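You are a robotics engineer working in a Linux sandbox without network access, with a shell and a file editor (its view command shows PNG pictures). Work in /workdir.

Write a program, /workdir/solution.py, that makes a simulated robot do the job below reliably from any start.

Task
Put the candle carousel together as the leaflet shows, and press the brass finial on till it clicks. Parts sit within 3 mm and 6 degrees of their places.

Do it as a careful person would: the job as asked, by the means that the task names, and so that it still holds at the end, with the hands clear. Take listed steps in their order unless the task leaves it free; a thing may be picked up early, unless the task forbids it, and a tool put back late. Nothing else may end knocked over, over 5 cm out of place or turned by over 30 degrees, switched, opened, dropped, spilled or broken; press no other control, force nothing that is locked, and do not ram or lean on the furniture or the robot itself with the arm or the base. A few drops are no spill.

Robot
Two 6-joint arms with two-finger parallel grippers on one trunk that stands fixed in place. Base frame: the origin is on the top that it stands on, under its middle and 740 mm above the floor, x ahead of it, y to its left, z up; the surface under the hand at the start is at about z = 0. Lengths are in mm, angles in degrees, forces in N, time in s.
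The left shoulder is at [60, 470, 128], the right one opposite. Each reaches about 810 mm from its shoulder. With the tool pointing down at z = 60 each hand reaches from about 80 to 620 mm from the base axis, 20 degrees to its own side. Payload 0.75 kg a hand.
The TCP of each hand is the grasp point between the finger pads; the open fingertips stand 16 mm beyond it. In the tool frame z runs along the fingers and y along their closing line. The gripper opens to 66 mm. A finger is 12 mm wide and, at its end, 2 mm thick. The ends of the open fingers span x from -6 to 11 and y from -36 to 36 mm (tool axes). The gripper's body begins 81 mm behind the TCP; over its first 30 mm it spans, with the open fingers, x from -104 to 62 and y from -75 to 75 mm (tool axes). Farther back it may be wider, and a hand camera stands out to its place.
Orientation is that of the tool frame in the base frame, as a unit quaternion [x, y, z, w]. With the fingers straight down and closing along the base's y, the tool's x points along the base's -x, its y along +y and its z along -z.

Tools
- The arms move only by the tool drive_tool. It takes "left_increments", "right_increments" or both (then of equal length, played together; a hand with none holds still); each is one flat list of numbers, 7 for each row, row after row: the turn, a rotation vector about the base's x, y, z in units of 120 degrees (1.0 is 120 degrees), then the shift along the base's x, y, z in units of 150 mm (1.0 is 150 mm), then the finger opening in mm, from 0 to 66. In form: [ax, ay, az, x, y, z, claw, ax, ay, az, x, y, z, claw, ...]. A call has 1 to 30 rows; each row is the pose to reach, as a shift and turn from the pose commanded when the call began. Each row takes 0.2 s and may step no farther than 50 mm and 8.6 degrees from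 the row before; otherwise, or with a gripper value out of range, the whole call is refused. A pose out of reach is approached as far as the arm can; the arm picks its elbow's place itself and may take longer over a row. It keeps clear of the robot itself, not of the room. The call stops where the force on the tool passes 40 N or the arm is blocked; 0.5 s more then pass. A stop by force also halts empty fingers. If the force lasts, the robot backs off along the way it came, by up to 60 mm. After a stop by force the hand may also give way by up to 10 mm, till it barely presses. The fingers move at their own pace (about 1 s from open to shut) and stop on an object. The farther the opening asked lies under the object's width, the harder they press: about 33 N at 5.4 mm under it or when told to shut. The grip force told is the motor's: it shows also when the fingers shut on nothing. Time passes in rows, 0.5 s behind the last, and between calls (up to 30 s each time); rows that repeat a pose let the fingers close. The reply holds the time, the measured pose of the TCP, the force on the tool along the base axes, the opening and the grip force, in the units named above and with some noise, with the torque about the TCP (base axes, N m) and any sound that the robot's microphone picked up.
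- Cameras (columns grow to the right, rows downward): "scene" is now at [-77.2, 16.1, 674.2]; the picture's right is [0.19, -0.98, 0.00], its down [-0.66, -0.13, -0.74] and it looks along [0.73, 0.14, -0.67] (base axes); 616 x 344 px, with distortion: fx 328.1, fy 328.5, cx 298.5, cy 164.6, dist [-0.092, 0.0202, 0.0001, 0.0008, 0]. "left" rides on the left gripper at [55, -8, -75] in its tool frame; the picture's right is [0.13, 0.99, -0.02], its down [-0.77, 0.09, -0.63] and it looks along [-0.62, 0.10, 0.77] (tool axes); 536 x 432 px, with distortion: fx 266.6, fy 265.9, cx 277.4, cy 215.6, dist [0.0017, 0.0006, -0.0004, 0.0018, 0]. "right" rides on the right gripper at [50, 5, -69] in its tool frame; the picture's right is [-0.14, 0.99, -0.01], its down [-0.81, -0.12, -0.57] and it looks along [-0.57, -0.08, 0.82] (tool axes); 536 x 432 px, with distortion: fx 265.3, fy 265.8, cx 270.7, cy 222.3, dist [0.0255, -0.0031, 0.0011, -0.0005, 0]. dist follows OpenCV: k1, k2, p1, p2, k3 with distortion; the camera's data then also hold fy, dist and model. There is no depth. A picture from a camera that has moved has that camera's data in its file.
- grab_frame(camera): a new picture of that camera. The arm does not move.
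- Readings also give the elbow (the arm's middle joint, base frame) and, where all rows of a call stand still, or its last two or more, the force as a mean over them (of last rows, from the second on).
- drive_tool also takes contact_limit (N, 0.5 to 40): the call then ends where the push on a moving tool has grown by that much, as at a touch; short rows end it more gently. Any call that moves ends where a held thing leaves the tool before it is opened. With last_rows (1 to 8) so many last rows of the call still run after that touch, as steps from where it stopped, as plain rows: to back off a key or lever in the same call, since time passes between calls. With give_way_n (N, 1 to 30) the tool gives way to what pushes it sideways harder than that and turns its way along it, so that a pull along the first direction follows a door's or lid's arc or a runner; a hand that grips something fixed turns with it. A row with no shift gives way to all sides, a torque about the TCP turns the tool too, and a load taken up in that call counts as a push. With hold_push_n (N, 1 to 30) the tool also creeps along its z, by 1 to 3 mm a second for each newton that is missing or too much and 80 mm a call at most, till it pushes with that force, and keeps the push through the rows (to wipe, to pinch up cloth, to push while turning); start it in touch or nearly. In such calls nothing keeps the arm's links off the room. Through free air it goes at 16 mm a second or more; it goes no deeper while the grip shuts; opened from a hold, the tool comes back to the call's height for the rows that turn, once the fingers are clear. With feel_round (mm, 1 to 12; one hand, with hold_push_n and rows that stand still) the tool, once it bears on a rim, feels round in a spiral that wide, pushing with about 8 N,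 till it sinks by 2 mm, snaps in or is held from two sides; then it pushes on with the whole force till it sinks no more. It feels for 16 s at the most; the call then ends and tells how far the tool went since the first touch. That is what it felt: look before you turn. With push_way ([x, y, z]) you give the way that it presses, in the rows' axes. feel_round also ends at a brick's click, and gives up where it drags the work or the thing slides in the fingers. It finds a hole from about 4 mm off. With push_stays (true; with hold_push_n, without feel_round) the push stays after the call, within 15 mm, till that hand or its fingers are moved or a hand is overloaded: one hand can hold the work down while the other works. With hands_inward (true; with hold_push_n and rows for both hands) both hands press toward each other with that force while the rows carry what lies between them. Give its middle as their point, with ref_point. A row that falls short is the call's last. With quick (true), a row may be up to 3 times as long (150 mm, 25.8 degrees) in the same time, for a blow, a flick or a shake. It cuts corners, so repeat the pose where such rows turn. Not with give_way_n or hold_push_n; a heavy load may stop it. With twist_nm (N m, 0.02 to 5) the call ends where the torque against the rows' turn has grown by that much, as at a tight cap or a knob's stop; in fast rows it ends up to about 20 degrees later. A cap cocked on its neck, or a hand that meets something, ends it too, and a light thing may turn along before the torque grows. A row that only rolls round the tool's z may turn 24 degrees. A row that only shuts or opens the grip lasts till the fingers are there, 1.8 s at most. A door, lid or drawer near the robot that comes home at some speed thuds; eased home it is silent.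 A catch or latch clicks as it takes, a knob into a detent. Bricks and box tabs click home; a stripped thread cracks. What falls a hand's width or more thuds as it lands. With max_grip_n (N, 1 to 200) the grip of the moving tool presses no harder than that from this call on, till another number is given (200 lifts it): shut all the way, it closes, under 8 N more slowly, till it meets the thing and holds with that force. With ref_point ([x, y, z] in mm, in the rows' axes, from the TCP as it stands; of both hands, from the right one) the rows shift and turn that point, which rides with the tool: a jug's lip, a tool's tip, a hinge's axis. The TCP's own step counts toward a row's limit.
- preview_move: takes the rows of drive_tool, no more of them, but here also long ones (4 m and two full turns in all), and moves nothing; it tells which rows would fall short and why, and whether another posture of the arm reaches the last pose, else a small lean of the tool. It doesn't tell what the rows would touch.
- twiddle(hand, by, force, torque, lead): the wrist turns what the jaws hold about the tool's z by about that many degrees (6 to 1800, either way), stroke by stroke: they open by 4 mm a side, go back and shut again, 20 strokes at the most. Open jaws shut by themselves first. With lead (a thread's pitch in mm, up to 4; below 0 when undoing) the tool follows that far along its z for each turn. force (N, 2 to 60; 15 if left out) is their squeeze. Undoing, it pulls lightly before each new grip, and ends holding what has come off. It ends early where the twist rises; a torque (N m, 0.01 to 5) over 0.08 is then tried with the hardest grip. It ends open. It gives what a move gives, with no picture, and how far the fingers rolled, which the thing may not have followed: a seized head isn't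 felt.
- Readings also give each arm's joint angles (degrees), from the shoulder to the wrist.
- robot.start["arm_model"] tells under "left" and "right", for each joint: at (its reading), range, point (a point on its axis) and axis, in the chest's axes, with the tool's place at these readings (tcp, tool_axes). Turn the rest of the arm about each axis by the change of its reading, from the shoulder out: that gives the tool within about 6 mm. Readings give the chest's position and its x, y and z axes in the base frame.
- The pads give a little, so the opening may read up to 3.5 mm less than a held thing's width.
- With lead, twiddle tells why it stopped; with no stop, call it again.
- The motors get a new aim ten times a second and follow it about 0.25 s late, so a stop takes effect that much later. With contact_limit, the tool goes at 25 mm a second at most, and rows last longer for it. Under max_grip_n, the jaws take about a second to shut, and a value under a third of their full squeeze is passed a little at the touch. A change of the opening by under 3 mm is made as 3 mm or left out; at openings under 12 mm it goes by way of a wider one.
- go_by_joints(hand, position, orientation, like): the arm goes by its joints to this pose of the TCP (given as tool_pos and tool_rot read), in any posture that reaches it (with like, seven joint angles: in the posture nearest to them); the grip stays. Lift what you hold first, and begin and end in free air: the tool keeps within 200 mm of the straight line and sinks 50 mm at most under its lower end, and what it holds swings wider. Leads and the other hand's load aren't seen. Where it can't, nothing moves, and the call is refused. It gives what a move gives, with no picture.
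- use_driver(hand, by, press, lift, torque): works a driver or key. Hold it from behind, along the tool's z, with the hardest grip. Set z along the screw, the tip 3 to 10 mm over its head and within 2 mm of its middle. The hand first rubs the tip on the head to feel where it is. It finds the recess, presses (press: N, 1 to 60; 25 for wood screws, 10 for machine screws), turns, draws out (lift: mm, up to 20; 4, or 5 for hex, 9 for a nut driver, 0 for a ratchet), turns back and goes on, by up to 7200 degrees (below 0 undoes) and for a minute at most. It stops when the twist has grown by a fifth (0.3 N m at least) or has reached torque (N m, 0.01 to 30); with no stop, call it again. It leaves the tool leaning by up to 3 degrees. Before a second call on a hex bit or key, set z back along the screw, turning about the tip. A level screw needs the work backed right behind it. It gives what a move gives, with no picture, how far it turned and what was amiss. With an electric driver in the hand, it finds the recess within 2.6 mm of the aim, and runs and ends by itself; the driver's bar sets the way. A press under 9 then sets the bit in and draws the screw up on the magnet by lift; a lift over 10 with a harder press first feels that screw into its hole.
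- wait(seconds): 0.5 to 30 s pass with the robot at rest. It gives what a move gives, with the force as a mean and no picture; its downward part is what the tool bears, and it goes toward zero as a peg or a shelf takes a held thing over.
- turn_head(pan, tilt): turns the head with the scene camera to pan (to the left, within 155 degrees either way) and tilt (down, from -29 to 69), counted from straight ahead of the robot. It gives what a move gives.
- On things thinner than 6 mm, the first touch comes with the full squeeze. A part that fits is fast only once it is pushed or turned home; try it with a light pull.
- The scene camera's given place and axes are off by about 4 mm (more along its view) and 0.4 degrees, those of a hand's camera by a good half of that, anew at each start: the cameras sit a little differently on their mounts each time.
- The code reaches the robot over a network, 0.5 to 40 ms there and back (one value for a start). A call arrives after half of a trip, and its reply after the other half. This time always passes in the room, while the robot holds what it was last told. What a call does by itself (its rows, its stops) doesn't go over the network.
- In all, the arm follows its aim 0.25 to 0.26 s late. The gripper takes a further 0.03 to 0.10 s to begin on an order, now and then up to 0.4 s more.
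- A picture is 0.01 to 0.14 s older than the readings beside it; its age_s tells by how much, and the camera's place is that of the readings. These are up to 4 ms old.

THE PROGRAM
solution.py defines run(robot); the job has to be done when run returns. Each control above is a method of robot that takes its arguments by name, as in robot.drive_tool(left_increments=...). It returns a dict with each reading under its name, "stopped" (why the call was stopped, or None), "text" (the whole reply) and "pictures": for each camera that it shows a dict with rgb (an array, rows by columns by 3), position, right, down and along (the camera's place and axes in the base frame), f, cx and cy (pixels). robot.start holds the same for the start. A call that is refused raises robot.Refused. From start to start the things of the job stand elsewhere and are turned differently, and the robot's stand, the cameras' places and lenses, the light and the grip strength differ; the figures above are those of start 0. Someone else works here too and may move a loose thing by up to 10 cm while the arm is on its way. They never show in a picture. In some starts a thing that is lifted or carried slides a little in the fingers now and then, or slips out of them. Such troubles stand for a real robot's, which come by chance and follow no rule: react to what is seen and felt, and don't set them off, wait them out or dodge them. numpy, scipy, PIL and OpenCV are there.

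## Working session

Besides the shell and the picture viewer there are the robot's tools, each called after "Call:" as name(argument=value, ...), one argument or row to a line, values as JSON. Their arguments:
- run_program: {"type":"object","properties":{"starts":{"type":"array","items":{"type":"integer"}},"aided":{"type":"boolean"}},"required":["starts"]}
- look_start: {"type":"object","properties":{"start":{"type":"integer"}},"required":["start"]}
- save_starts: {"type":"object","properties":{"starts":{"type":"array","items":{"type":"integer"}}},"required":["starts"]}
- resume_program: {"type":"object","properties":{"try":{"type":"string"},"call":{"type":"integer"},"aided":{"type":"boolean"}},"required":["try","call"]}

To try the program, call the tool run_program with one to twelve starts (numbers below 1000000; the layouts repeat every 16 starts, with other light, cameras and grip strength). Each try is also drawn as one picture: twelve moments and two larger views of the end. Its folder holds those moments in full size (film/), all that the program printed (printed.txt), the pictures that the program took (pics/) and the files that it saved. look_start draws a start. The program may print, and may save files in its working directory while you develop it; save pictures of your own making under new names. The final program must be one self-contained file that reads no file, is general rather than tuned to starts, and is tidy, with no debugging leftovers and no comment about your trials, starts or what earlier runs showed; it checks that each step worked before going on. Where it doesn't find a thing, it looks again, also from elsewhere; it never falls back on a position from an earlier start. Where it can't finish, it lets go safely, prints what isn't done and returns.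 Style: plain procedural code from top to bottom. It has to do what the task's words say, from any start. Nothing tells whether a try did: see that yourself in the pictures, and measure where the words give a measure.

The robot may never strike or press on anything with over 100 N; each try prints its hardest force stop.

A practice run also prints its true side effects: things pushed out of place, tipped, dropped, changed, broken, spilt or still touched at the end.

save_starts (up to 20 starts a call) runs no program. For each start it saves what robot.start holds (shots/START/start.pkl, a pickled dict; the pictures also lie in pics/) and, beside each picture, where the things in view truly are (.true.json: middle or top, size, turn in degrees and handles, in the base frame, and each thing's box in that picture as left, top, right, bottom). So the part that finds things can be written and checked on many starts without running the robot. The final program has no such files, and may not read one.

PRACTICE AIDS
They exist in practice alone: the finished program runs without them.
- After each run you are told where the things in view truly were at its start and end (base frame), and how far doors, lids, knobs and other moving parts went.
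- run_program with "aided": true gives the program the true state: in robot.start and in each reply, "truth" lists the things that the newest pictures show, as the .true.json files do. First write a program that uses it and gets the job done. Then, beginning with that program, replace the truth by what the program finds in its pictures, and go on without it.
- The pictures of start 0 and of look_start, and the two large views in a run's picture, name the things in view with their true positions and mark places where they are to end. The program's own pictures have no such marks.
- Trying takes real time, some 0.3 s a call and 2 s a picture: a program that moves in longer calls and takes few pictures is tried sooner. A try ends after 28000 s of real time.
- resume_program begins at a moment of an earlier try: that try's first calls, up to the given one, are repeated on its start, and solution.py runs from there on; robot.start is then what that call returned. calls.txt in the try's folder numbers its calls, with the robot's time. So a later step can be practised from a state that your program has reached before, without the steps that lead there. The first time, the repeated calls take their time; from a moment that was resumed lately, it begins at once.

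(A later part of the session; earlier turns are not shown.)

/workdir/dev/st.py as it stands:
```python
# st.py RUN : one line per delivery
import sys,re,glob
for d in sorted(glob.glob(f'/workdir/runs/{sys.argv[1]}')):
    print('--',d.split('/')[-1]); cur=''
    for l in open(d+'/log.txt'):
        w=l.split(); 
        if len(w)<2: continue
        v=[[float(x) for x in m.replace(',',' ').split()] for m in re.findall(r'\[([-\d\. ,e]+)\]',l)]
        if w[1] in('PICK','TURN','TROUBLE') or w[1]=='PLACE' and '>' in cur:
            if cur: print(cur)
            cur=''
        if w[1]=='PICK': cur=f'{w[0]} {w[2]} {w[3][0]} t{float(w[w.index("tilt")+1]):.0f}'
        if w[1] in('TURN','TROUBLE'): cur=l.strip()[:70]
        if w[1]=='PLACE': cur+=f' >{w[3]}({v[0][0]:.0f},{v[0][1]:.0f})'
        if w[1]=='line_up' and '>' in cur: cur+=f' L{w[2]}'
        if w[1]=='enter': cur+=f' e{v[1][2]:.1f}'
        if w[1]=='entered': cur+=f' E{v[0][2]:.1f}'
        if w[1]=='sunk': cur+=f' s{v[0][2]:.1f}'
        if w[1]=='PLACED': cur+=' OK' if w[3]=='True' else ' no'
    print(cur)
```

Call:
run_program(
  starts=[148,149,150,151,155,157,160,172],
)

```text
start 148: the program ran to its end; ended at 1732 s after 1237 calls; force stops 0; side effects: none; picture: runs/030_start148/film.png
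truly, at the start (base frame, mm): carousel base middle [469.0, -103.0, 21.0], turned 76.0 degrees; turned pillar middle [361.0, -460.0, 72.0], turned 87.0 degrees; little candle middle [425.0, -463.0, 42.0], turned 87.0 degrees; turned pillar middle [364.0, -400.0, 72.0], turned 87.0 degrees; little candle middle [428.0, -404.0, 42.0], turned 87.0 degrees; turned pillar middle [367.0, -340.0, 72.0], turned 87.0 degrees; little candle middle [432.0, -344.0, 42.0], turned 87.0 degrees; turned pillar middle [370.0, -281.0, 72.0], turned 87.0 degrees; little candle middle [435.0, -284.0, 42.0], turned 87.0 degrees; spindle turntable middle [551.0, -448.0, 82.0], turned 87.0 degrees; top cross middle [558.0, -319.0, 21.0], turned 87.0 degrees; little fir tree middle [437.0, 377.0, 34.0], turned -142.0 degrees; toadstool middle [375.0, 377.0, 25.0], turned -137.0 degrees; vane hub middle [528.0, 365.0, 7.0], turned -75.0 degrees; carousel vane middle [508.0, 59.0, 27.0], turned 19.0 degrees; carousel vane middle [455.0, 134.0, 27.0], turned -178.0 degrees
truly, at the end (base frame, mm): carousel base middle [417.0, -90.0, 21.0], turned 20.0 degrees; turned pillar middle [444.0, -30.0, 75.0], turned -43.0 degrees; little candle middle [497.0, -60.0, 60.0], turned -85.0 degrees; turned pillar middle [357.0, -61.0, 75.0], turned -74.0 degrees; little candle middle [387.0, -9.0, 60.0], turned -132.0 degrees; turned pillar middle [477.0, -117.0, 75.0], turned -64.0 degrees; little candle middle [447.0, -170.0, 60.0], turned 164.0 degrees; turned pillar middle [389.0, -150.0, 75.0], turned -38.0 degrees; little candle middle [337.0, -119.0, 60.0], turned 102.0 degrees; spindle turntable middle [417.0, -90.0, 100.0], turned -21.0 degrees; top cross middle [416.0, -90.0, 131.0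], turned 110.0 degrees; little fir tree middle [446.0, -100.0, 61.0], turned -44.0 degrees; toadstool middle [388.0, -79.0, 53.0], turned 48.0 degrees; vane hub middle [417.0, -89.0, 157.0], turned 58.0 degrees; carousel vane middle [452.0, -34.0, 165.0], turned 58.0 degrees; carousel vane middle [382.0, -145.0, 165.0], turned -122.0 degrees
Looking again, as the toadstool is not where it was.
The carousel is complete and the finial has clicked.

start 149: the program ran to its end; ended at 4848 s after 2291 calls; force stops 1, the hardest at 40 N; side effects: none; picture: runs/030_start149/film.png
truly, at the start (base frame, mm): carousel base middle [416.0, -99.0, 18.0], turned 84.0 degrees; turned pillar middle [326.0, -457.0, 70.0], turned 86.0 degrees; little candle middle [392.0, -462.0, 40.0], turned 86.0 degrees; turned pillar middle [331.0, -397.0, 70.0], turned 86.0 degrees; little candle middle [396.0, -401.0, 40.0], turned 86.0 degrees; turned pillar middle [335.0, -336.0, 70.0], turned 86.0 degrees; little candle middle [400.0, -341.0, 40.0], turned 86.0 degrees; turned pillar middle [339.0, -276.0, 70.0], turned 48.0 degrees; little candle middle [385.0, -274.0, 40.0], turned -90.0 degrees; spindle turntable middle [519.0, -449.0, 81.0], turned 86.0 degrees; top cross middle [529.0, -318.0, 18.0], turned 86.0 degrees; little fir tree middle [471.0, 231.0, 39.0], turned -5.0 degrees; toadstool middle [447.0, 354.0, 23.0], turned -176.0 degrees; vane hub middle [574.0, 353.0, 4.0], turned -64.0 degrees; carousel vane middle [419.0, 66.0, 25.0], turned 173.0 degrees; carousel vane middle [426.0, 128.0, 25.0], turned 174.0 degrees
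truly, at the end (base frame, mm): carousel base middle [416.0, -99.0, 18.0], turned 84.0 degrees; turned pillar middle [462.0, -49.0, 74.0], turned 129.0 degrees; little candle middle [428.0, -12.0, 59.0], turned 143.0 degrees; turned pillar middle [364.0, -142.0, 73.0], turned -141.0 degrees; turned pillar middle [345.0, 23.0, 18.0], turned 78.0 degrees; little candle middle [328.0, -91.0, 59.0], turned -70.0 degrees; turned pillar middle [465.0, -159.0, 74.0], turned -81.0 degrees; little candle middle [407.0, -186.0, 58.0], turned -42.0 degrees; spindle turntable middle [406.0, -79.0, 108.0], turned 68.0 degrees; top cross middle [413.0, -91.0, 65.0], turned 157.0 degrees; little fir tree middle [426.0, -57.0, 64.0], turned 51.0 degrees; toadstool middle [400.0, -117.0, 68.0], turned -34.0 degrees; vane hub middle [399.0, -64.0, 163.0], turned 95.0 degrees; carousel vane middle [341.0, -96.0, 174.0], turned -149.0 degrees; carousel vane middle [453.0, -23.0, 168.0], turned 34.0 degrees; carousel vane middle [393.0, 2.0, 153.0], turned 94.0 degrees
Looking again, as a move stopped short: stopped in row 4 (right hand): the force on the tool passed its limit at 40 N (the readings are from after the stop); the commanded pose is now the measured one.
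Looking again, as the finial is not seen in the hand.
Looking again, as the base is not where it was.
Looking again, as no grip reaches the spindle.
Looking again, as a move stopped short: None.
Looking again, as a move stopped short: None.
Looking again, as the spindle was not found.
Looking again, as a move stopped short: None.
Looking again, as no grip reaches the spindle.
Not fitted: spindle, tree, toadstool, pillar, pillar, cross, hub, vane, vane, vane, vane, vane, vane, finial.

start 150: the program ran to its end; ended at 1509 s after 1098 calls; force stops 0; side effects: none; picture: runs/030_start150/film.png
truly, at the start (base frame, mm): carousel base middle [466.0, -40.0, 15.0], turned 91.0 degrees; turned pillar middle [414.0, -400.0, 67.0], turned 94.0 degrees; little candle middle [478.0, -396.0, 37.0], turned 94.0 degrees; turned pillar middle [410.0, -341.0, 67.0], turned 94.0 degrees; little candle middle [474.0, -336.0, 37.0], turned 94.0 degrees; turned pillar middle [406.0, -281.0, 67.0], turned 94.0 degrees; little candle middle [470.0, -276.0, 37.0], turned 94.0 degrees; turned pillar middle [401.0, -221.0, 67.0], turned -70.0 degrees; little candle middle [466.0, -217.0, 37.0], turned -145.0 degrees; spindle turntable middle [601.0, -366.0, 77.0], turned 94.0 degrees; top cross middle [592.0, -236.0, 15.0], turned 94.0 degrees; toadstool middle [440.0, 428.0, 20.0], turned -71.0 degrees; vane hub middle [532.0, 427.0, 1.0], turned -162.0 degrees; carousel vane middle [463.0, 142.0, 22.0], turned -7.0 degrees; carousel vane middle [424.0, 216.0, 22.0], turned -176.0 degrees; carousel vane middle [420.0, 277.0, 22.0], turned -176.0 degrees
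truly, at the end (base frame, mm): carousel base middle [421.0, -14.0, 15.0], turned -13.0 degrees; turned pillar middle [477.0, 21.0, 70.0], turned -112.0 degrees; little candle middle [402.0, -98.0, 55.0], turned 4.0 degrees; turned pillar middle [365.0, -49.0, 70.0], turned -84.0 degrees; little candle middle [505.0, -32.0, 55.0], turned -63.0 degrees; turned pillar middle [456.0, -70.0, 70.0], turned -36.0 degrees; little candle middle [440.0, 70.0, 55.0], turned -18.0 degrees; turned pillar middle [386.0, 42.0, 70.0], turned -23.0 degrees; little candle middle [337.0, 5.0, 55.0], turned 173.0 degrees; spindle turntable middle [421.0, -14.0, 95.0], turned 115.0 degrees; top cross middle [421.0, -14.0, 126.0], turned 168.0 degrees; little fir tree middle [434.0, -42.0, 56.0], turned 17.0 degrees; toadstool middle [408.0, 14.0, 48.0], turned 60.0 degrees; vane hub middle [421.0, -14.0, 152.0], turned 5.0 degrees; carousel vane middle [383.0, 40.0, 160.0], turned 125.0 degrees; carousel vane middle [487.0, -8.0, 160.0], turned 5.0 degrees
The carousel is complete and the finial has clicked.

start 151: the program ran to its end; ended at 1610 s after 1172 calls; force stops 0; side effects: none; picture: runs/030_start151/film.png
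truly, at the start (base frame, mm): carousel base middle [475.0, 95.0, 15.0], turned 85.0 degrees; turned pillar middle [391.0, -282.0, 65.0], turned 92.0 degrees; little candle middle [455.0, -279.0, 36.0], turned 92.0 degrees; turned pillar middle [389.0, -224.0, 65.0], turned 92.0 degrees; little candle middle [452.0, -221.0, 36.0], turned 92.0 degrees; turned pillar middle [387.0, -165.0, 65.0], turned 92.0 degrees; little candle middle [450.0, -163.0, 36.0], turned 92.0 degrees; turned pillar middle [384.0, -107.0, 65.0], turned 92.0 degrees; little candle middle [427.0, -94.0, 36.0], turned 45.0 degrees; spindle turntable middle [575.0, -253.0, 75.0], turned 92.0 degrees; top cross middle [570.0, -126.0, 15.0], turned 92.0 degrees; little fir tree middle [320.0, 450.0, 36.0], turned -95.0 degrees; toadstool middle [440.0, 452.0, 27.0], turned -45.0 degrees; vane hub middle [421.0, 568.0, 2.0], turned 46.0 degrees; carousel vane middle [411.0, 266.0, 22.0], turned -172.0 degrees; carousel vane middle [403.0, 326.0, 22.0], turned -172.0 degrees
truly, at the end (base frame, mm): carousel base middle [391.0, 51.0, 15.0], turned -32.0 degrees; turned pillar middle [454.0, 65.0, 68.0], turned -103.0 degrees; little candle middle [347.0, -21.0, 54.0], turned 79.0 degrees; turned pillar middle [328.0, 36.0, 68.0], turned -124.0 degrees; little candle middle [462.0, 7.0, 54.0], turned 52.0 degrees; turned pillar middle [406.0, -12.0, 68.0], turned -55.0 degrees; little candle middle [435.0, 122.0, 54.0], turned -18.0 degrees; turned pillar middle [376.0, 113.0, 68.0], turned 53.0 degrees; little candle middle [320.0, 95.0, 54.0], turned -57.0 degrees; spindle turntable middle [391.0, 51.0, 93.0], turned 108.0 degrees; top cross middle [391.0, 51.0, 123.0], turned 58.0 degrees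; little fir tree middle [401.0, 22.0, 55.0], turned -75.0 degrees; toadstool middle [381.0, 79.0, 47.0], turned 67.0 degrees; vane hub middle [391.0, 51.0, 148.0], turned -55.0 degrees; carousel vane middle [364.0, -8.0, 157.0], turned -115.0 degrees; carousel vane middle [418.0, 109.0, 157.0], turned 65.0 degrees
The carousel is complete and the finial has clicked.

start 155: the program ran to its end; ended at 1695 s after 1208 calls; force stops 0; side effects: none; picture: runs/030_start155/film.png
truly, at the start (base frame, mm): carousel base middle [448.0, 32.0, 12.0], turned 85.0 degrees; turned pillar middle [374.0, -327.0, 62.0], turned 90.0 degrees; little candle middle [437.0, -328.0, 33.0], turned 90.0 degrees; turned pillar middle [374.0, -269.0, 62.0], turned 90.0 degrees; little candle middle [438.0, -269.0, 33.0], turned 90.0 degrees; turned pillar middle [375.0, -210.0, 62.0], turned 90.0 degrees; little candle middle [438.0, -210.0, 33.0], turned 90.0 degrees; turned pillar middle [375.0, -151.0, 62.0], turned 106.0 degrees; little candle middle [414.0, -141.0, 33.0], turned -73.0 degrees; spindle turntable middle [560.0, -307.0, 73.0], turned 90.0 degrees; top cross middle [561.0, -180.0, 12.0], turned 90.0 degrees; little fir tree middle [440.0, 389.0, 32.0], turned -162.0 degrees; vane hub middle [479.0, 497.0, -2.0], turned 94.0 degrees; carousel vane middle [478.0, 205.0, 18.0], turned -168.0 degrees; carousel vane middle [481.0, 262.0, 18.0], turned -169.0 degrees; carousel vane middle [470.0, 322.0, 18.0], turned -169.0 degrees
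truly, at the end (base frame, mm): carousel base middle [419.0, 14.0, 12.0], turned 131.0 degrees; turned pillar middle [354.0, 19.0, 65.0], turned 48.0 degrees; little candle middle [364.0, 77.0, 51.0], turned 156.0 degrees; turned pillar middle [484.0, 9.0, 65.0], turned 44.0 degrees; little candle middle [356.0, -41.0, 51.0], turned 59.0 degrees; turned pillar middle [424.0, 79.0, 65.0], turned -155.0 degrees; little candle middle [483.0, 68.0, 51.0], turned 19.0 degrees; turned pillar middle [414.0, -51.0, 65.0], turned -124.0 degrees; little candle middle [474.0, -50.0, 51.0], turned 33.0 degrees; spindle turntable middle [419.0, 13.0, 90.0], turned -93.0 degrees; top cross middle [419.0, 13.0, 121.0], turned -139.0 degrees; little fir tree middle [421.0, 44.0, 52.0], turned 24.0 degrees; toadstool middle [418.0, -17.0, 44.0], turned -150.0 degrees; vane hub middle [419.0, 14.0, 146.0], turned -177.0 degrees; carousel vane middle [355.0, 10.0, 154.0], turned -177.0 degrees; carousel vane middle [484.0, 17.0, 154.0], turned 3.0 degrees
The carousel is complete and the finial has clicked.

start 157: the program ran to its end; ended at 1779 s after 1282 calls; force stops 0; side effects: none; picture: runs/030_start157/film.png
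truly, at the start (base frame, mm): carousel base middle [467.0, -42.0, 16.0], turned 99.0 degrees; turned pillar middle [434.0, -395.0, 64.0], turned 89.0 degrees; little candle middle [496.0, -396.0, 36.0], turned 89.0 degrees; turned pillar middle [435.0, -338.0, 64.0], turned 89.0 degrees; little candle middle [496.0, -339.0, 36.0], turned 89.0 degrees; turned pillar middle [435.0, -282.0, 64.0], turned 89.0 degrees; little candle middle [497.0, -282.0, 36.0], turned 89.0 degrees; turned pillar middle [456.0, -212.0, 63.0], turned 127.0 degrees; spindle turntable middle [614.0, -376.0, 74.0], turned 89.0 degrees; top cross middle [616.0, -253.0, 16.0], turned 89.0 degrees; little fir tree middle [650.0, 412.0, 28.0], turned 77.0 degrees; vane hub middle [509.0, 448.0, 2.0], turned 25.0 degrees; carousel vane middle [456.0, 159.0, 22.0], turned -15.0 degrees; carousel vane middle [453.0, 218.0, 22.0], turned -177.0 degrees; carousel vane middle [450.0, 277.0, 22.0], turned -177.0 degrees; carousel vane middle [594.0, 167.0, 22.0], turned -177.0 degrees
truly, at the end (base frame, mm): carousel base middle [442.0, 0.0, 16.0], turned -164.0 degrees; turned pillar middle [473.0, 54.0, 67.0], turned -113.0 degrees; little candle middle [364.0, -23.0, 53.0], turned 114.0 degrees; turned pillar middle [497.0, -31.0, 67.0], turned 141.0 degrees; little candle middle [465.0, -79.0, 53.0], turned -172.0 degrees; turned pillar middle [387.0, 30.0, 67.0], turned -74.0 degrees; little candle middle [420.0, 78.0, 53.0], turned -17.0 degrees; turned pillar middle [412.0, -55.0, 67.0], turned -41.0 degrees; little candle middle [520.0, 22.0, 53.0], turned -50.0 degrees; spindle turntable middle [442.0, 0.0, 91.0], turned 144.0 degrees; top cross middle [442.0, -1.0, 121.0], turned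 106.0 degrees; little fir tree middle [419.0, 17.0, 54.0], turned 111.0 degrees; toadstool middle [465.0, -18.0, 46.0], turned 49.0 degrees; vane hub middle [442.0, -1.0, 145.0], turned -172.0 degrees; carousel vane middle [404.0, 49.0, 153.0], turned 128.0 degrees; carousel vane middle [419.0, -59.0, 153.0], turned -112.0 degrees
Looking again, as the pillar is not where it was.
The carousel is complete and the finial has clicked.

start 160: the program ran to its end; ended at 3406 s after 2004 calls; force stops 0; side effects: none; picture: runs/030_start160/film.png
truly, at the start (base frame, mm): carousel base middle [446.0, 33.0, 20.0], turned 76.0 degrees; turned pillar middle [379.0, -348.0, 68.0], turned 94.0 degrees; little candle middle [439.0, -344.0, 40.0], turned 94.0 degrees; turned pillar middle [375.0, -293.0, 68.0], turned 94.0 degrees; little candle middle [435.0, -288.0, 40.0], turned 94.0 degrees; turned pillar middle [371.0, -237.0, 68.0], turned 94.0 degrees; little candle middle [431.0, -233.0, 40.0], turned 94.0 degrees; turned pillar middle [367.0, -182.0, 68.0], turned 94.0 degrees; little candle middle [427.0, -177.0, 40.0], turned -101.0 degrees; spindle turntable middle [553.0, -315.0, 77.0], turned 94.0 degrees; top cross middle [544.0, -195.0, 20.0], turned 94.0 degrees; little fir tree middle [462.0, 463.0, 32.0], turned 28.0 degrees; toadstool middle [418.0, 491.0, 24.0], turned 0.0 degrees; vane hub middle [638.0, 465.0, 7.0], turned -41.0 degrees; carousel vane middle [444.0, 209.0, 26.0], turned 177.0 degrees; carousel vane middle [447.0, 266.0, 26.0], turned 177.0 degrees
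truly, at the end (base frame, mm): carousel base middle [411.0, 1.0, 20.0], turned -33.0 degrees; turned pillar middle [472.0, 13.0, 71.0], turned -110.0 degrees; turned pillar middle [351.0, -12.0, 71.0], turned -105.0 degrees; turned pillar middle [399.0, 62.0, 71.0], turned -136.0 degrees; little candle middle [345.0, 45.0, 57.0], turned 149.0 degrees; turned pillar middle [424.0, -59.0, 71.0], turned 124.0 degrees; little candle middle [368.0, -65.0, 57.0], turned -105.0 degrees; spindle turntable middle [412.0, 1.0, 94.0], turned -71.0 degrees; top cross middle [412.0, 1.0, 123.0], turned 56.0 degrees; little fir tree middle [421.0, -26.0, 58.0], turned 169.0 degrees; toadstool middle [402.0, 28.0, 50.0], turned 123.0 degrees; vane hub middle [412.0, 1.0, 147.0], turned -179.0 degrees; carousel vane middle [442.0, 54.0, 156.0], turned 61.0 degrees; carousel vane middle [351.0, 0.0, 156.0], turned -179.0 degrees; carousel vane middle [473.0, 1.0, 154.0], turned 1.0 degrees; carousel vane middle [351.0, 28.0, 38.0], turned 46.0 degrees
Looking again, as the candle was not found.
Looking again, as the vane is not where it was put.
Looking again, as the vane is not where it was put.
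Looking again, as the vane was not found.
Looking again, as the vane was not found.
Looking again, as the vane was not found.
Looking again, as the vane was not found.
Looking again, as the vane was not found.
Looking again, as the vane was not found.
Looking again, as the vane was not found.
Looking again, as the vane was not found.
Not fitted: vane, finial.

start 172: the program ran to its end; ended at 1838 s after 1292 calls; force stops 0; side effects: none; picture: runs/030_start172/film.png
truly, at the start (base frame, mm): carousel base middle [437.0, 17.0, 14.0], turned 99.0 degrees; turned pillar middle [422.0, -344.0, 64.0], turned 91.0 degrees; little candle middle [485.0, -343.0, 35.0], turned 91.0 degrees; turned pillar middle [421.0, -286.0, 64.0], turned 91.0 degrees; little candle middle [484.0, -285.0, 35.0], turned 91.0 degrees; turned pillar middle [420.0, -227.0, 64.0], turned 91.0 degrees; little candle middle [483.0, -227.0, 35.0], turned 91.0 degrees; turned pillar middle [420.0, -169.0, 64.0], turned -151.0 degrees; little candle middle [483.0, -168.0, 35.0], turned 108.0 degrees; spindle turntable middle [606.0, -320.0, 74.0], turned 91.0 degrees; top cross middle [604.0, -194.0, 14.0], turned 91.0 degrees; little fir tree middle [412.0, 490.0, 26.0], turned 42.0 degrees; toadstool middle [337.0, 463.0, 18.0], turned 147.0 degrees; vane hub middle [501.0, 507.0, 0.0], turned -8.0 degrees; carousel vane middle [643.0, 157.0, 0.0], turned 1.0 degrees; carousel vane middle [435.0, 278.0, 20.0], turned -117.0 degrees
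truly, at the end (base frame, mm): carousel base middle [427.0, 2.0, 14.0], turned -165.0 degrees; turned pillar middle [459.0, 59.0, 67.0], turned 115.0 degrees; little candle middle [347.0, -19.0, 52.0], turned 94.0 degrees; turned pillar middle [396.0, -53.0, 67.0], turned 99.0 degrees; little candle middle [406.0, 83.0, 52.0], turned -20.0 degrees; turned pillar middle [371.0, 35.0, 67.0], turned -76.0 degrees; little candle middle [449.0, -78.0, 52.0], turned 163.0 degrees; turned pillar middle [483.0, -30.0, 67.0], turned 110.0 degrees; little candle middle [508.0, 25.0, 52.0], turned -92.0 degrees; spindle turntable middle [427.0, 2.0, 91.0], turned 141.0 degrees; top cross middle [428.0, 3.0, 122.0], turned -165.0 degrees; little fir tree middle [450.0, -17.0, 54.0], turned 25.0 degrees; toadstool middle [404.0, 21.0, 45.0], turned 12.0 degrees; vane hub middle [427.0, 3.0, 147.0], turned -116.0 degrees; carousel vane middle [456.0, 60.0, 155.0], turned 64.0 degrees; carousel vane middle [492.0, 7.0, 155.0], turned 4.0 degrees
Looking again, as the vane is not where it was put.
Looking again, as the vane is not where it was put.
Looking again, as the vane is not where it was put.
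The carousel is complete and the finial has clicked.
```

```bash
cd /workdir && ls && python3 dev/st.py '030_start149' && grep -n "TROUBLE\|stopped\|thud\|left the tool\|leant" runs/030_start149/log.txt | cut -c1-220 | head -40
```

```text
dev
pics
runs
shots
solution.py
start0
tmp
-- 030_start149
#57 spindle r t36 >base(420,-93) L8 e-4.2 E-4.4 s0.2 OK
#97 tree l t42 >spindle(446,-77) L3 e0.8 e-5.1 E-5.3 s0.3 OK
#135 toadstool l t42 >spindle(394,-110) L4 e-3.6 E-3.5 s0.5 OK
#172 pillar r t42 >base(463,-145) L1 e-4.5 E-4.2 s-0.0 OK
#209 pillar r t42 >base(376,-42) L3 e-3.9 E-4.0 s0.2 OK
#246 pillar r t42 >base(368,-136) L7 e-2.7 e-5.5 E-5.3 s-0.0 OK
#286 pillar r t18 >base(472,-50) L13 e0.4 e0.5 L10 e-2.6 e-3.6 E-3.4 s0.2 OK
#349 candle r t12 >base(412,-180) L2 e-3.1 E-2.9 s1.0 OK
#383 candle r t12 >base(333,-85) L13 e-3.2 E-3.4 s1.4 s-0.2 OK
#433 candle r t6 >base(506,-101) L7 e-1.0 e-3.6 E-3.7 s1.1 s0.1 OK
#479 candle r t18 >base(428,-6) L13 e-4.5 E-4.6 s0.3 OK
#539 cross r t6 >base(420,-93) L4 e-5.3 E-5.6 L3 e-4.8 E-5.0 L13 e-2.0 e-3.8 E-6.9 s1.3 s0.4 OK
#606 hub l t42 >spindle(419,-93) L1 e-2.2 e-6.9 E-7.1 s0.7 OK
#643 vane l t30 >hub(414,-75) L5 e-6.0 E-6.3 s0.3 OK
#681 TURN hub -57.16 [0. 0.] 5.13 [('right', array([ 45.,  34.,  51., 
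#696 vane l t30 >hub(411,-77) L1 e-3.3 E-3.5 s-0.0 OK
#732 TURN hub -67.97 [0. 0.] 5.19 [('right', array([ 46.,  31.,  56., 
#747 vane l t30 >hub(412,-76) L13 e-3.3 E-3.4 s1.6 s0.0 OK
#798 TURN hub -68.51 [0. 0.] 5.16 [('right', array([ 46.,  31.,  55., 
#815 vane l t30 >hub(412,-76) L13 e-0.4 e-2.4 L4 e-6.8 E-7.1 s-0.2 OK
#873 TURN hub -68.63 [0. 0.] 5.07 [('right', array([ 36.,  31.,  54., 
#889 vane l t30 >hub(412,-77) L13 e-0.9 e-3.5 E-3.5 s0.0 OK
#938 TURN hub -69.17 [0. 0.] 5.02 [('right', array([ 43.,  18.,  74., 
#955 vane l t36 >hub(411,-77) L13 e-8.4 E-8.2 s-0.1 OK
#1005 finial l t48 >spindle(419,-93) L12 e-8.2 E-8.3 s1.0 s0.8 s0.6 s-0.1 s-0.2 no
#1064 finial r t18 >spindle(419,-94) L13 e7.3 e7.4 L6 e6.9 e6.8 L12 e-8.2 E-9.8 s0.1 s0.1 s0.1 s0.0 s-0.0
#1148 TROUBLE a move stopped short: stopped in row 4 (right hand): the >spindle(420,-92) L13 e-6.5 E-6.9
#1325 TROUBLE the finial is not seen in the hand >spindle(419,-92)
#1489 TROUBLE the base is not where it was >table(339,-545) no
#1711 TROUBLE no grip reaches the spindle
#1743 TROUBLE a move stopped short: None
#1826 TROUBLE a move stopped short: None
#2018 TROUBLE the spindle was not found
#2108 TROUBLE a move stopped short: None
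#2290 TROUBLE no grip reaches the spindle
2339:#1148   text ['stops so far: 1, the hardest at 40 N', 'stopped in row 4 (right hand): the force on the tool passed its limit at 40 N (the readings are from after the stop); the commanded pose is now the measured one
2340:#1148 TROUBLE a move stopped short: stopped in row 4 (right hand): the force on the tool passed its limit at 40 N (the readings are from after the stop); the commanded pose is now the measured one
2861:#1325 TROUBLE the finial is not seen in the hand
3329:#1489 TROUBLE the base is not where it was
3966:#1711 TROUBLE no grip reaches the spindle
4067:#1743 TROUBLE a move stopped short: None
4318:#1826 TROUBLE a move stopped short: None
4946:#2018 TROUBLE the spindle was not found
5264:#2108 TROUBLE a move stopped short: None
5915:#2290 TROUBLE no grip reaches the spindle
```

```bash
cd /workdir && cat dev/src/90_task*
```

```text
# ---------------------------------------------------------------- the steps of the job

def raised(pose, height):
    return shift(Z * height) @ pose


def make_way(world, arm, postures):
    """Parks the other arm if it is near any of the postures."""
    room, other = surroundings(world, world.bodies, floor=-500), partner(world, arm)
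    room.company = [posture(other)]
    if clearance(room, arm, np.array(postures), FIST).min() < ROOMY:
        park(world, other)


def sight_of(world, arm, part, tool):
    """A picture of the part from the hand, which goes on toward the tool pose while its camera looks past the part."""
    for _ in range(5):
        view, way = take_view(world, arm), (place_of(arm.hand) - tool)[:3, 3]
        if len(showing(world, view, part)) > 25 or norm(way) < 25:
            break
        glide(world, arm, shift(0.6 * way) @ tool)
    return view


def fetch(world, name):
    """Takes up a part of that name."""
    pick = plan_pick(world, name)
    arm, part, planned = pick.arm, pick.part, place_of(pick.part)
    note("PICK", name, arm.name, planned[:3, 3].round(), pick.cost, pick.joints.round(), "tilt", angle(pick.grip[:3, 2], -Z), apply(pick.grip, PAD), pick.opening, pick.gate.tightest, pick.gate.free)  # DEV
    tool, spot = planned @ pick.grip, apply(pick.grip, PAD)
    make_way(world, arm, [pick.gate.joints, pick.joints])
    open_hand(world, arm, pick.opening)
    travel(world, arm, pick.gate.joints)
    part.setbacks += 1
    for doubt, least in ((3, max(0.3, 0.45 - 0.03 * part.setbacks)), (1, 0.2)):
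        loosen(world, part, doubt, doubt)
        if not track(world, part, [sight_of(world, arm, part, tool)], least):
            snapshot(world, "lost", world.views[-1:], part)  # DEV
            forget(world, part)
            raise Trouble(f"the {name} is not where it was")
        snapshot(world, "pick", world.views[-1:], part)  # DEV
        if norm(apply(place_of(part), spot) - apply(planned, spot)) > 9 or angle(place_of(part)[:3, 2], planned[:3, 2]) > 12:
            return
        goal = shift(apply(place_of(part), spot) - apply(planned, spot)) @ tool
        if doubt > 1:
            glide(world, arm, shift(6 * unit(place_of(arm.hand)[:3, 3] - goal[:3, 3]) + 2 * Z) @ goal)
    glide(world, arm, raised(goal, 1), 4)
    line_up(world, arm, goal, PAD, 0.8)
    set_claw(world, arm, 0)
    note("gap", arm.gap, width_of(world, name))  # DEV
    if not width_of(world, name) / 2 < arm.gap < width_of(world, name) + (3 if pick.seat else 20):
        set_claw(world, arm, pick.opening)
        forget(world, part)
        raise Trouble(f"the fingers missed the {name}")
    attach(world, part, arm.hand)
    arm.load, arm.held_gap, part.seat, part.misses = part, arm.gap, None, 0
    glide(world, arm, raised(place_of(arm.hand), 22), 4, freely=False)
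    back_out(world, arm)


def release(world, arm, carrier):
    part, arm.load = arm.load, None
    attach(world, part, carrier)
    loosen(world, part, 1.5, 3)
    back_out(world, arm)


def look_at_work(world, arm):
    """Measures the held part and the carousel with both hands' cameras."""
    views = [take_view(world, each) for each in world.arms]
    track_carousel(world, views)
    found = track_load(world, arm, views)
    snapshot(world, "work", views, arm.load)  # DEV
    if not found:
        raise Trouble(f"the {arm.load.name} is not seen in the hand")


def tool_for(arm, seat, height):
    """The tool's pose that holds the part so high over its seat; a round part is held from the side that was planned."""
    pose = seat_pose(seat) @ shift(Z * height)
    if HOLDS[arm.load.name][1] is ROUND:
        pose = pose @ turn(Z, heading((inverse(pose) @ tool_at(arm, seat.joints) @ arm.load.pose)[:3, 0]))
    tool = pose @ inverse(arm.load.pose)
    if norm(untwist(inverse(tool) @ tool_at(arm, seat.joints))[3:]) > 30 * DEG:
        raise Trouble(f"the {arm.load.name} or its seat has turned")
    return tool


def enter(world, arm, seat, mouth):
    """Lines the part up just over the mouth of its seat, and dips it in by the shoulder alone, which keeps it on its line."""
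    part = arm.load
    for offset in (0 * Z, 0 * Z, *spokes(3) * 0.4, 0 * Z, *spokes(4) * 0.8):
        if abs(height_over(seat, part) - mouth - 5) > 2:
            glide(world, arm, tool_for(arm, seat, mouth + 5), 4)
        look_at_work(world, arm)
        joints = joints_for(arm, shift(offset) @ tool_for(arm, seat, mouth - 0.5), bend_of(posture(arm)))
        if not np.isfinite(joints).all():
            break
        upward = np.eye(6)[1] / levers(arm, joints, place_of(part)[:3, 3])[2, 1] / DEG
        line_up(world, arm, tool_at(arm, joints + 4.5 * upward), part.pose[:3, 3], 0.3)
        for depth in (4, 6, 10) if part.name == "candle" else (4, 5.5):
            follow(world, arm, posture(arm) - np.outer((0.5, 1), upward * (height_over(seat, part) - mouth + depth)), freely=False)
            note("enter", offset, (inverse(seat_pose(seat)) @ place_of(part))[:3, 3] - Z * mouth, "F", world.reply[arm.name + "_contact_force"])  # DEV
            if height_over(seat, part) < mouth - 3:
                look_at_work(world, arm)
                note("entered", (inverse(seat_pose(seat)) @ place_of(part))[:3, 3] - Z * mouth, angle(seat_pose(seat)[:3, 2], place_of(part)[:3, 2]))  # DEV
                if height_over(seat, part) < mouth - 2:
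                    return
                break
        glide(world, arm, raised(place_of(arm.hand), 6), 3, freely=False)
    raise Trouble(f"the {part.name} did not go into its seat")


def sink(world, arm, seat, height):
    """Slides the part down its seat's axis to that height."""
    tool = place_of(arm.hand)
    glide(world, arm, shift(seat_pose(seat)[:3, 2] * (height - height_over(seat, arm.load))) @ tool, 4, freely=False)


def insert(world, arm, seat):
    """Puts the held part into its seat and pushes it home."""
    part = arm.load
    hover = joints_for(arm, tool_for(arm, seat, seat.depth + 5), bend_of(seat.joints))
    points = apply(seat_pose(seat) @ shift(Z * (seat.depth + 5)), np.vstack([some(part.shape.skin, 30), spokes(30) * 9]))
    watch(world, arm, [seat.gate.joints, seat.joints, hover], points, 170)
    track_carousel(world, [take_view(world, partner(world, arm))])
    travel(world, arm, seat.gate.joints)
    look_at_work(world, arm)
    glide(world, arm, tool_for(arm, seat, seat.depth + 12))
    enter(world, arm, seat, seat.depth)
    if part.name == "cross":  # it goes on over the spindle's shoulder, then onto the pillars' pegs
        enter(world, arm, seat, 21.2 * world.size)
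        enter(world, arm, seat, 12 * world.size)
    sink(world, arm, seat, -1.5)
    for force in (8, 14, 20, 26, 32) if part.name == "finial" else (3, 6, 10, 13, 16):
        look_at_work(world, arm)
        note("sunk", (inverse(seat_pose(seat)) @ place_of(part))[:3, 3], "F", world.reply[arm.name + "_contact_force"])  # DEV
        if world.clicked if part.name == "finial" else height_over(seat, part) < 1:
            break
        press(world, arm, place_of(part)[:3, 3], -force * Z)
    press(world, arm, place_of(part)[:3, 3], -1.5 * Z)


def deliver(world, arm):
    """Puts the held part in its place, or else lays it down for a better grip."""
    part = arm.load
    track_load(world, arm, [take_view(world, arm)])
    snapshot(world, "held", world.views[-1:], part)  # DEV
    seat = plan_place(world, arm)
    note("PLACE", part.name, seat.carrier.name, seat_pose(seat)[:3, 3].round(), seat.cost, seat.joints.round(), seat.gate.tightest, seat.gate.free)  # DEV
    part.misses += 1
    world.clicked = False
    if seat.depth:
        insert(world, arm, seat)
    else:
        make_way(world, arm, [seat.gate.joints, seat.joints])
        travel(world, arm, seat.gate.joints)
        glide(world, arm, tool_for(arm, seat, 12))
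        sink(world, arm, seat, 0.5)
    release(world, arm, seat.carrier)
    views = [take_view(world, each) for each in (world.arms if seat.depth else [arm])]
    if seat.depth:
        track_carousel(world, views)
    found = track(world, part, views, 0.25 if seat.depth else 0.7 * CLARITY[part.name])
    snapshot(world, "placed", views, part)  # DEV
    if not found:
        forget(world, part)
        raise Trouble(f"the {part.name} is not where it was put")
    if seat.depth:
        settle(world, part, views, 1.4 if part.name == "candle" and part.setbacks < 3 else 2)
    note("PLACED", part.name, bool(part.seat))  # DEV


def lead(world, plan):
    """Slides or turns the base, or turns the hub, as planned."""
    body, planned = plan.body, place_of(plan.body)
    note("TURN", body.name, heading(plan.sweep[-1][:3, 0]), (plan.sweep[-1] @ planned - planned)[:2, 3].round(), plan.cost, [(way.arm.name, way.path[0].round(), way.path[-1].round()) for way in plan.ways])  # DEV
    first = plan.ways[0]
    if body.name == "hub":
        watch(world, first.arm, [first.gate.joints, *first.path[::4]], apply(planned, spokes(24) * 80 + Z * 30), 220)
    else:
        make_way(world, first.arm, [first.gate.joints])
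    for way in plan.ways:
        open_hand(world, way.arm, plan.opening)
        travel(world, way.arm, way.gate.joints)
    track_carousel(world, [take_view(world, arm) for arm in world.arms])
    moved = place_of(body) @ inverse(planned)
    if any(norm((moved @ way.tool - way.tool)[:3, 3]) > 7 for way in plan.ways):
        return
    for way in plan.ways:
        glide(world, way.arm, moved @ way.tool, 6)
        line_up(world, way.arm, moved @ way.tool, PAD, 1)
    if body.name == "base":
        for arm in world.arms:
            set_claw(world, arm, 0)
        note("gap", [arm.gap for arm in world.arms])  # DEV
    try:
        if min(arm.gap for arm in world.arms) < 8:
            raise Trouble("the fingers missed a cup")
        play(world, [(way.arm, aim_for(way.arm, way.path + posture(way.arm) - way.path[0], np.sign(np.gradient(way.path, axis=0))))
                     for way in plan.ways])
        note("swept", [(posture(way.arm) - way.path[-1], world.reply[way.arm.name + "_contact_force"], way.arm.gap) for way in plan.ways])  # DEV
        body.pose = inverse(place_of(body.parent)) @ plan.sweep[-1] @ place_of(body)
    finally:
        for way in plan.ways:
            set_claw(world, way.arm, plan.opening)
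    loosen(world, world.bodies[0], (5, 5, 0), (0, 0, 5))
    track_carousel(world, [take_view(world, arm) for arm in (*world.arms, None)])
    snapshot(world, "turned", world.views[-3:], body)  # DEV
    note("led", untwist(inverse(plan.sweep[-1] @ planned) @ place_of(body)) / errors(1, 1))  # DEV
    for way in plan.ways:
        back_out(world, way.arm)


def due(world):
    """The name of the next part to be fitted, if any."""
    return next((part.name for part in world.parts if not part.seat), None)


def next_step(world, name):
    """Does the next thing that is needed to fit a part of that name."""
    if holding := [arm for arm in world.arms if arm.load]:
        deliver(world, holding[0])
    elif not loose(world, name):
        raise Trouble(f"the {name} was not found")
    elif plan := plan_preparation(world, name):
        lead(world, plan)
    else:
        fetch(world, name)


def clear_hands(world):
    for arm in (*world.arms, world.arms[0]):
        with suppress(Trouble, world.robot.Refused):
            park(world, arm)


def take_stock(world):
    """Looks the carousel over, and while something is missing, its likely places and then the whole table."""
    clear_hands(world)
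    for count, hinted in ((4, True), (6, True), (15, False)):
        survey(world, count, [middle_of(world.bodies[0]), *likely_places(world)] if hinted else [])
        if all(body.known for body in world.bodies):
            break


def get_bearings(robot):
    """Finds the arms' errors and all the things; begins anew if the base is moved meanwhile."""
    for attempt in range(5):
        world = new_world(robot, attempt)
        try:
            calibrate(world)
            survey(world, 15)
            return world
        except (Trouble, robot.Refused) as trouble:
            print(f"Starting over, as {trouble}.")
    clear_hands(world)


def assemble(world):
    """Works through the steps while they lead anywhere. Takes stock after every trouble, before the cross and at the end."""
    unsure, most, troubles = not all(body.known for body in world.bodies), 0, 0
    for _ in range(200):
        try:
            checkpoint(world)  # DEV
            if unsure:
                take_stock(world)
            name = due(world)
            if name is None:
                return
            next_step(world, name)
            unsure = due(world) != name and due(world) in ("cross", None)
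        except (Trouble, world.robot.Refused) as trouble:
            print(f"Looking again, as {trouble}.")
            note("TROUBLE", trouble)  # DEV
            dump(world, "trouble")  # DEV
            unsure, troubles = True, troubles + 1
            if troubles > 8:
                return
        if len(fitted(world)) > most:
            most, troubles = len(fitted(world)), 0


def run(robot):
    robot = watched(robot)  # DEV
    world = get_bearings(robot)
    if world is None:
        print("Nothing is done: the carousel's base was not found.")
        return
    assemble(world)
    for arm in world.arms * 2:
        if arm.load:
            arm.load.misses = 3
            with suppress(Trouble, robot.Refused):
                deliver(world, arm)
    clear_hands(world)
    note("END", [(p.name, height_over(p.seat, p).round(1), skew_in(p.seat, p).round(1)) for p in fitted(world)])  # DEV
    dump(world, "end")  # DEV
    missing = [part.name for part in world.parts if not part.seat]
    print(f"Not fitted: {', '.join(missing)}." if missing else "The carousel is complete and the finial has clicked.")
```

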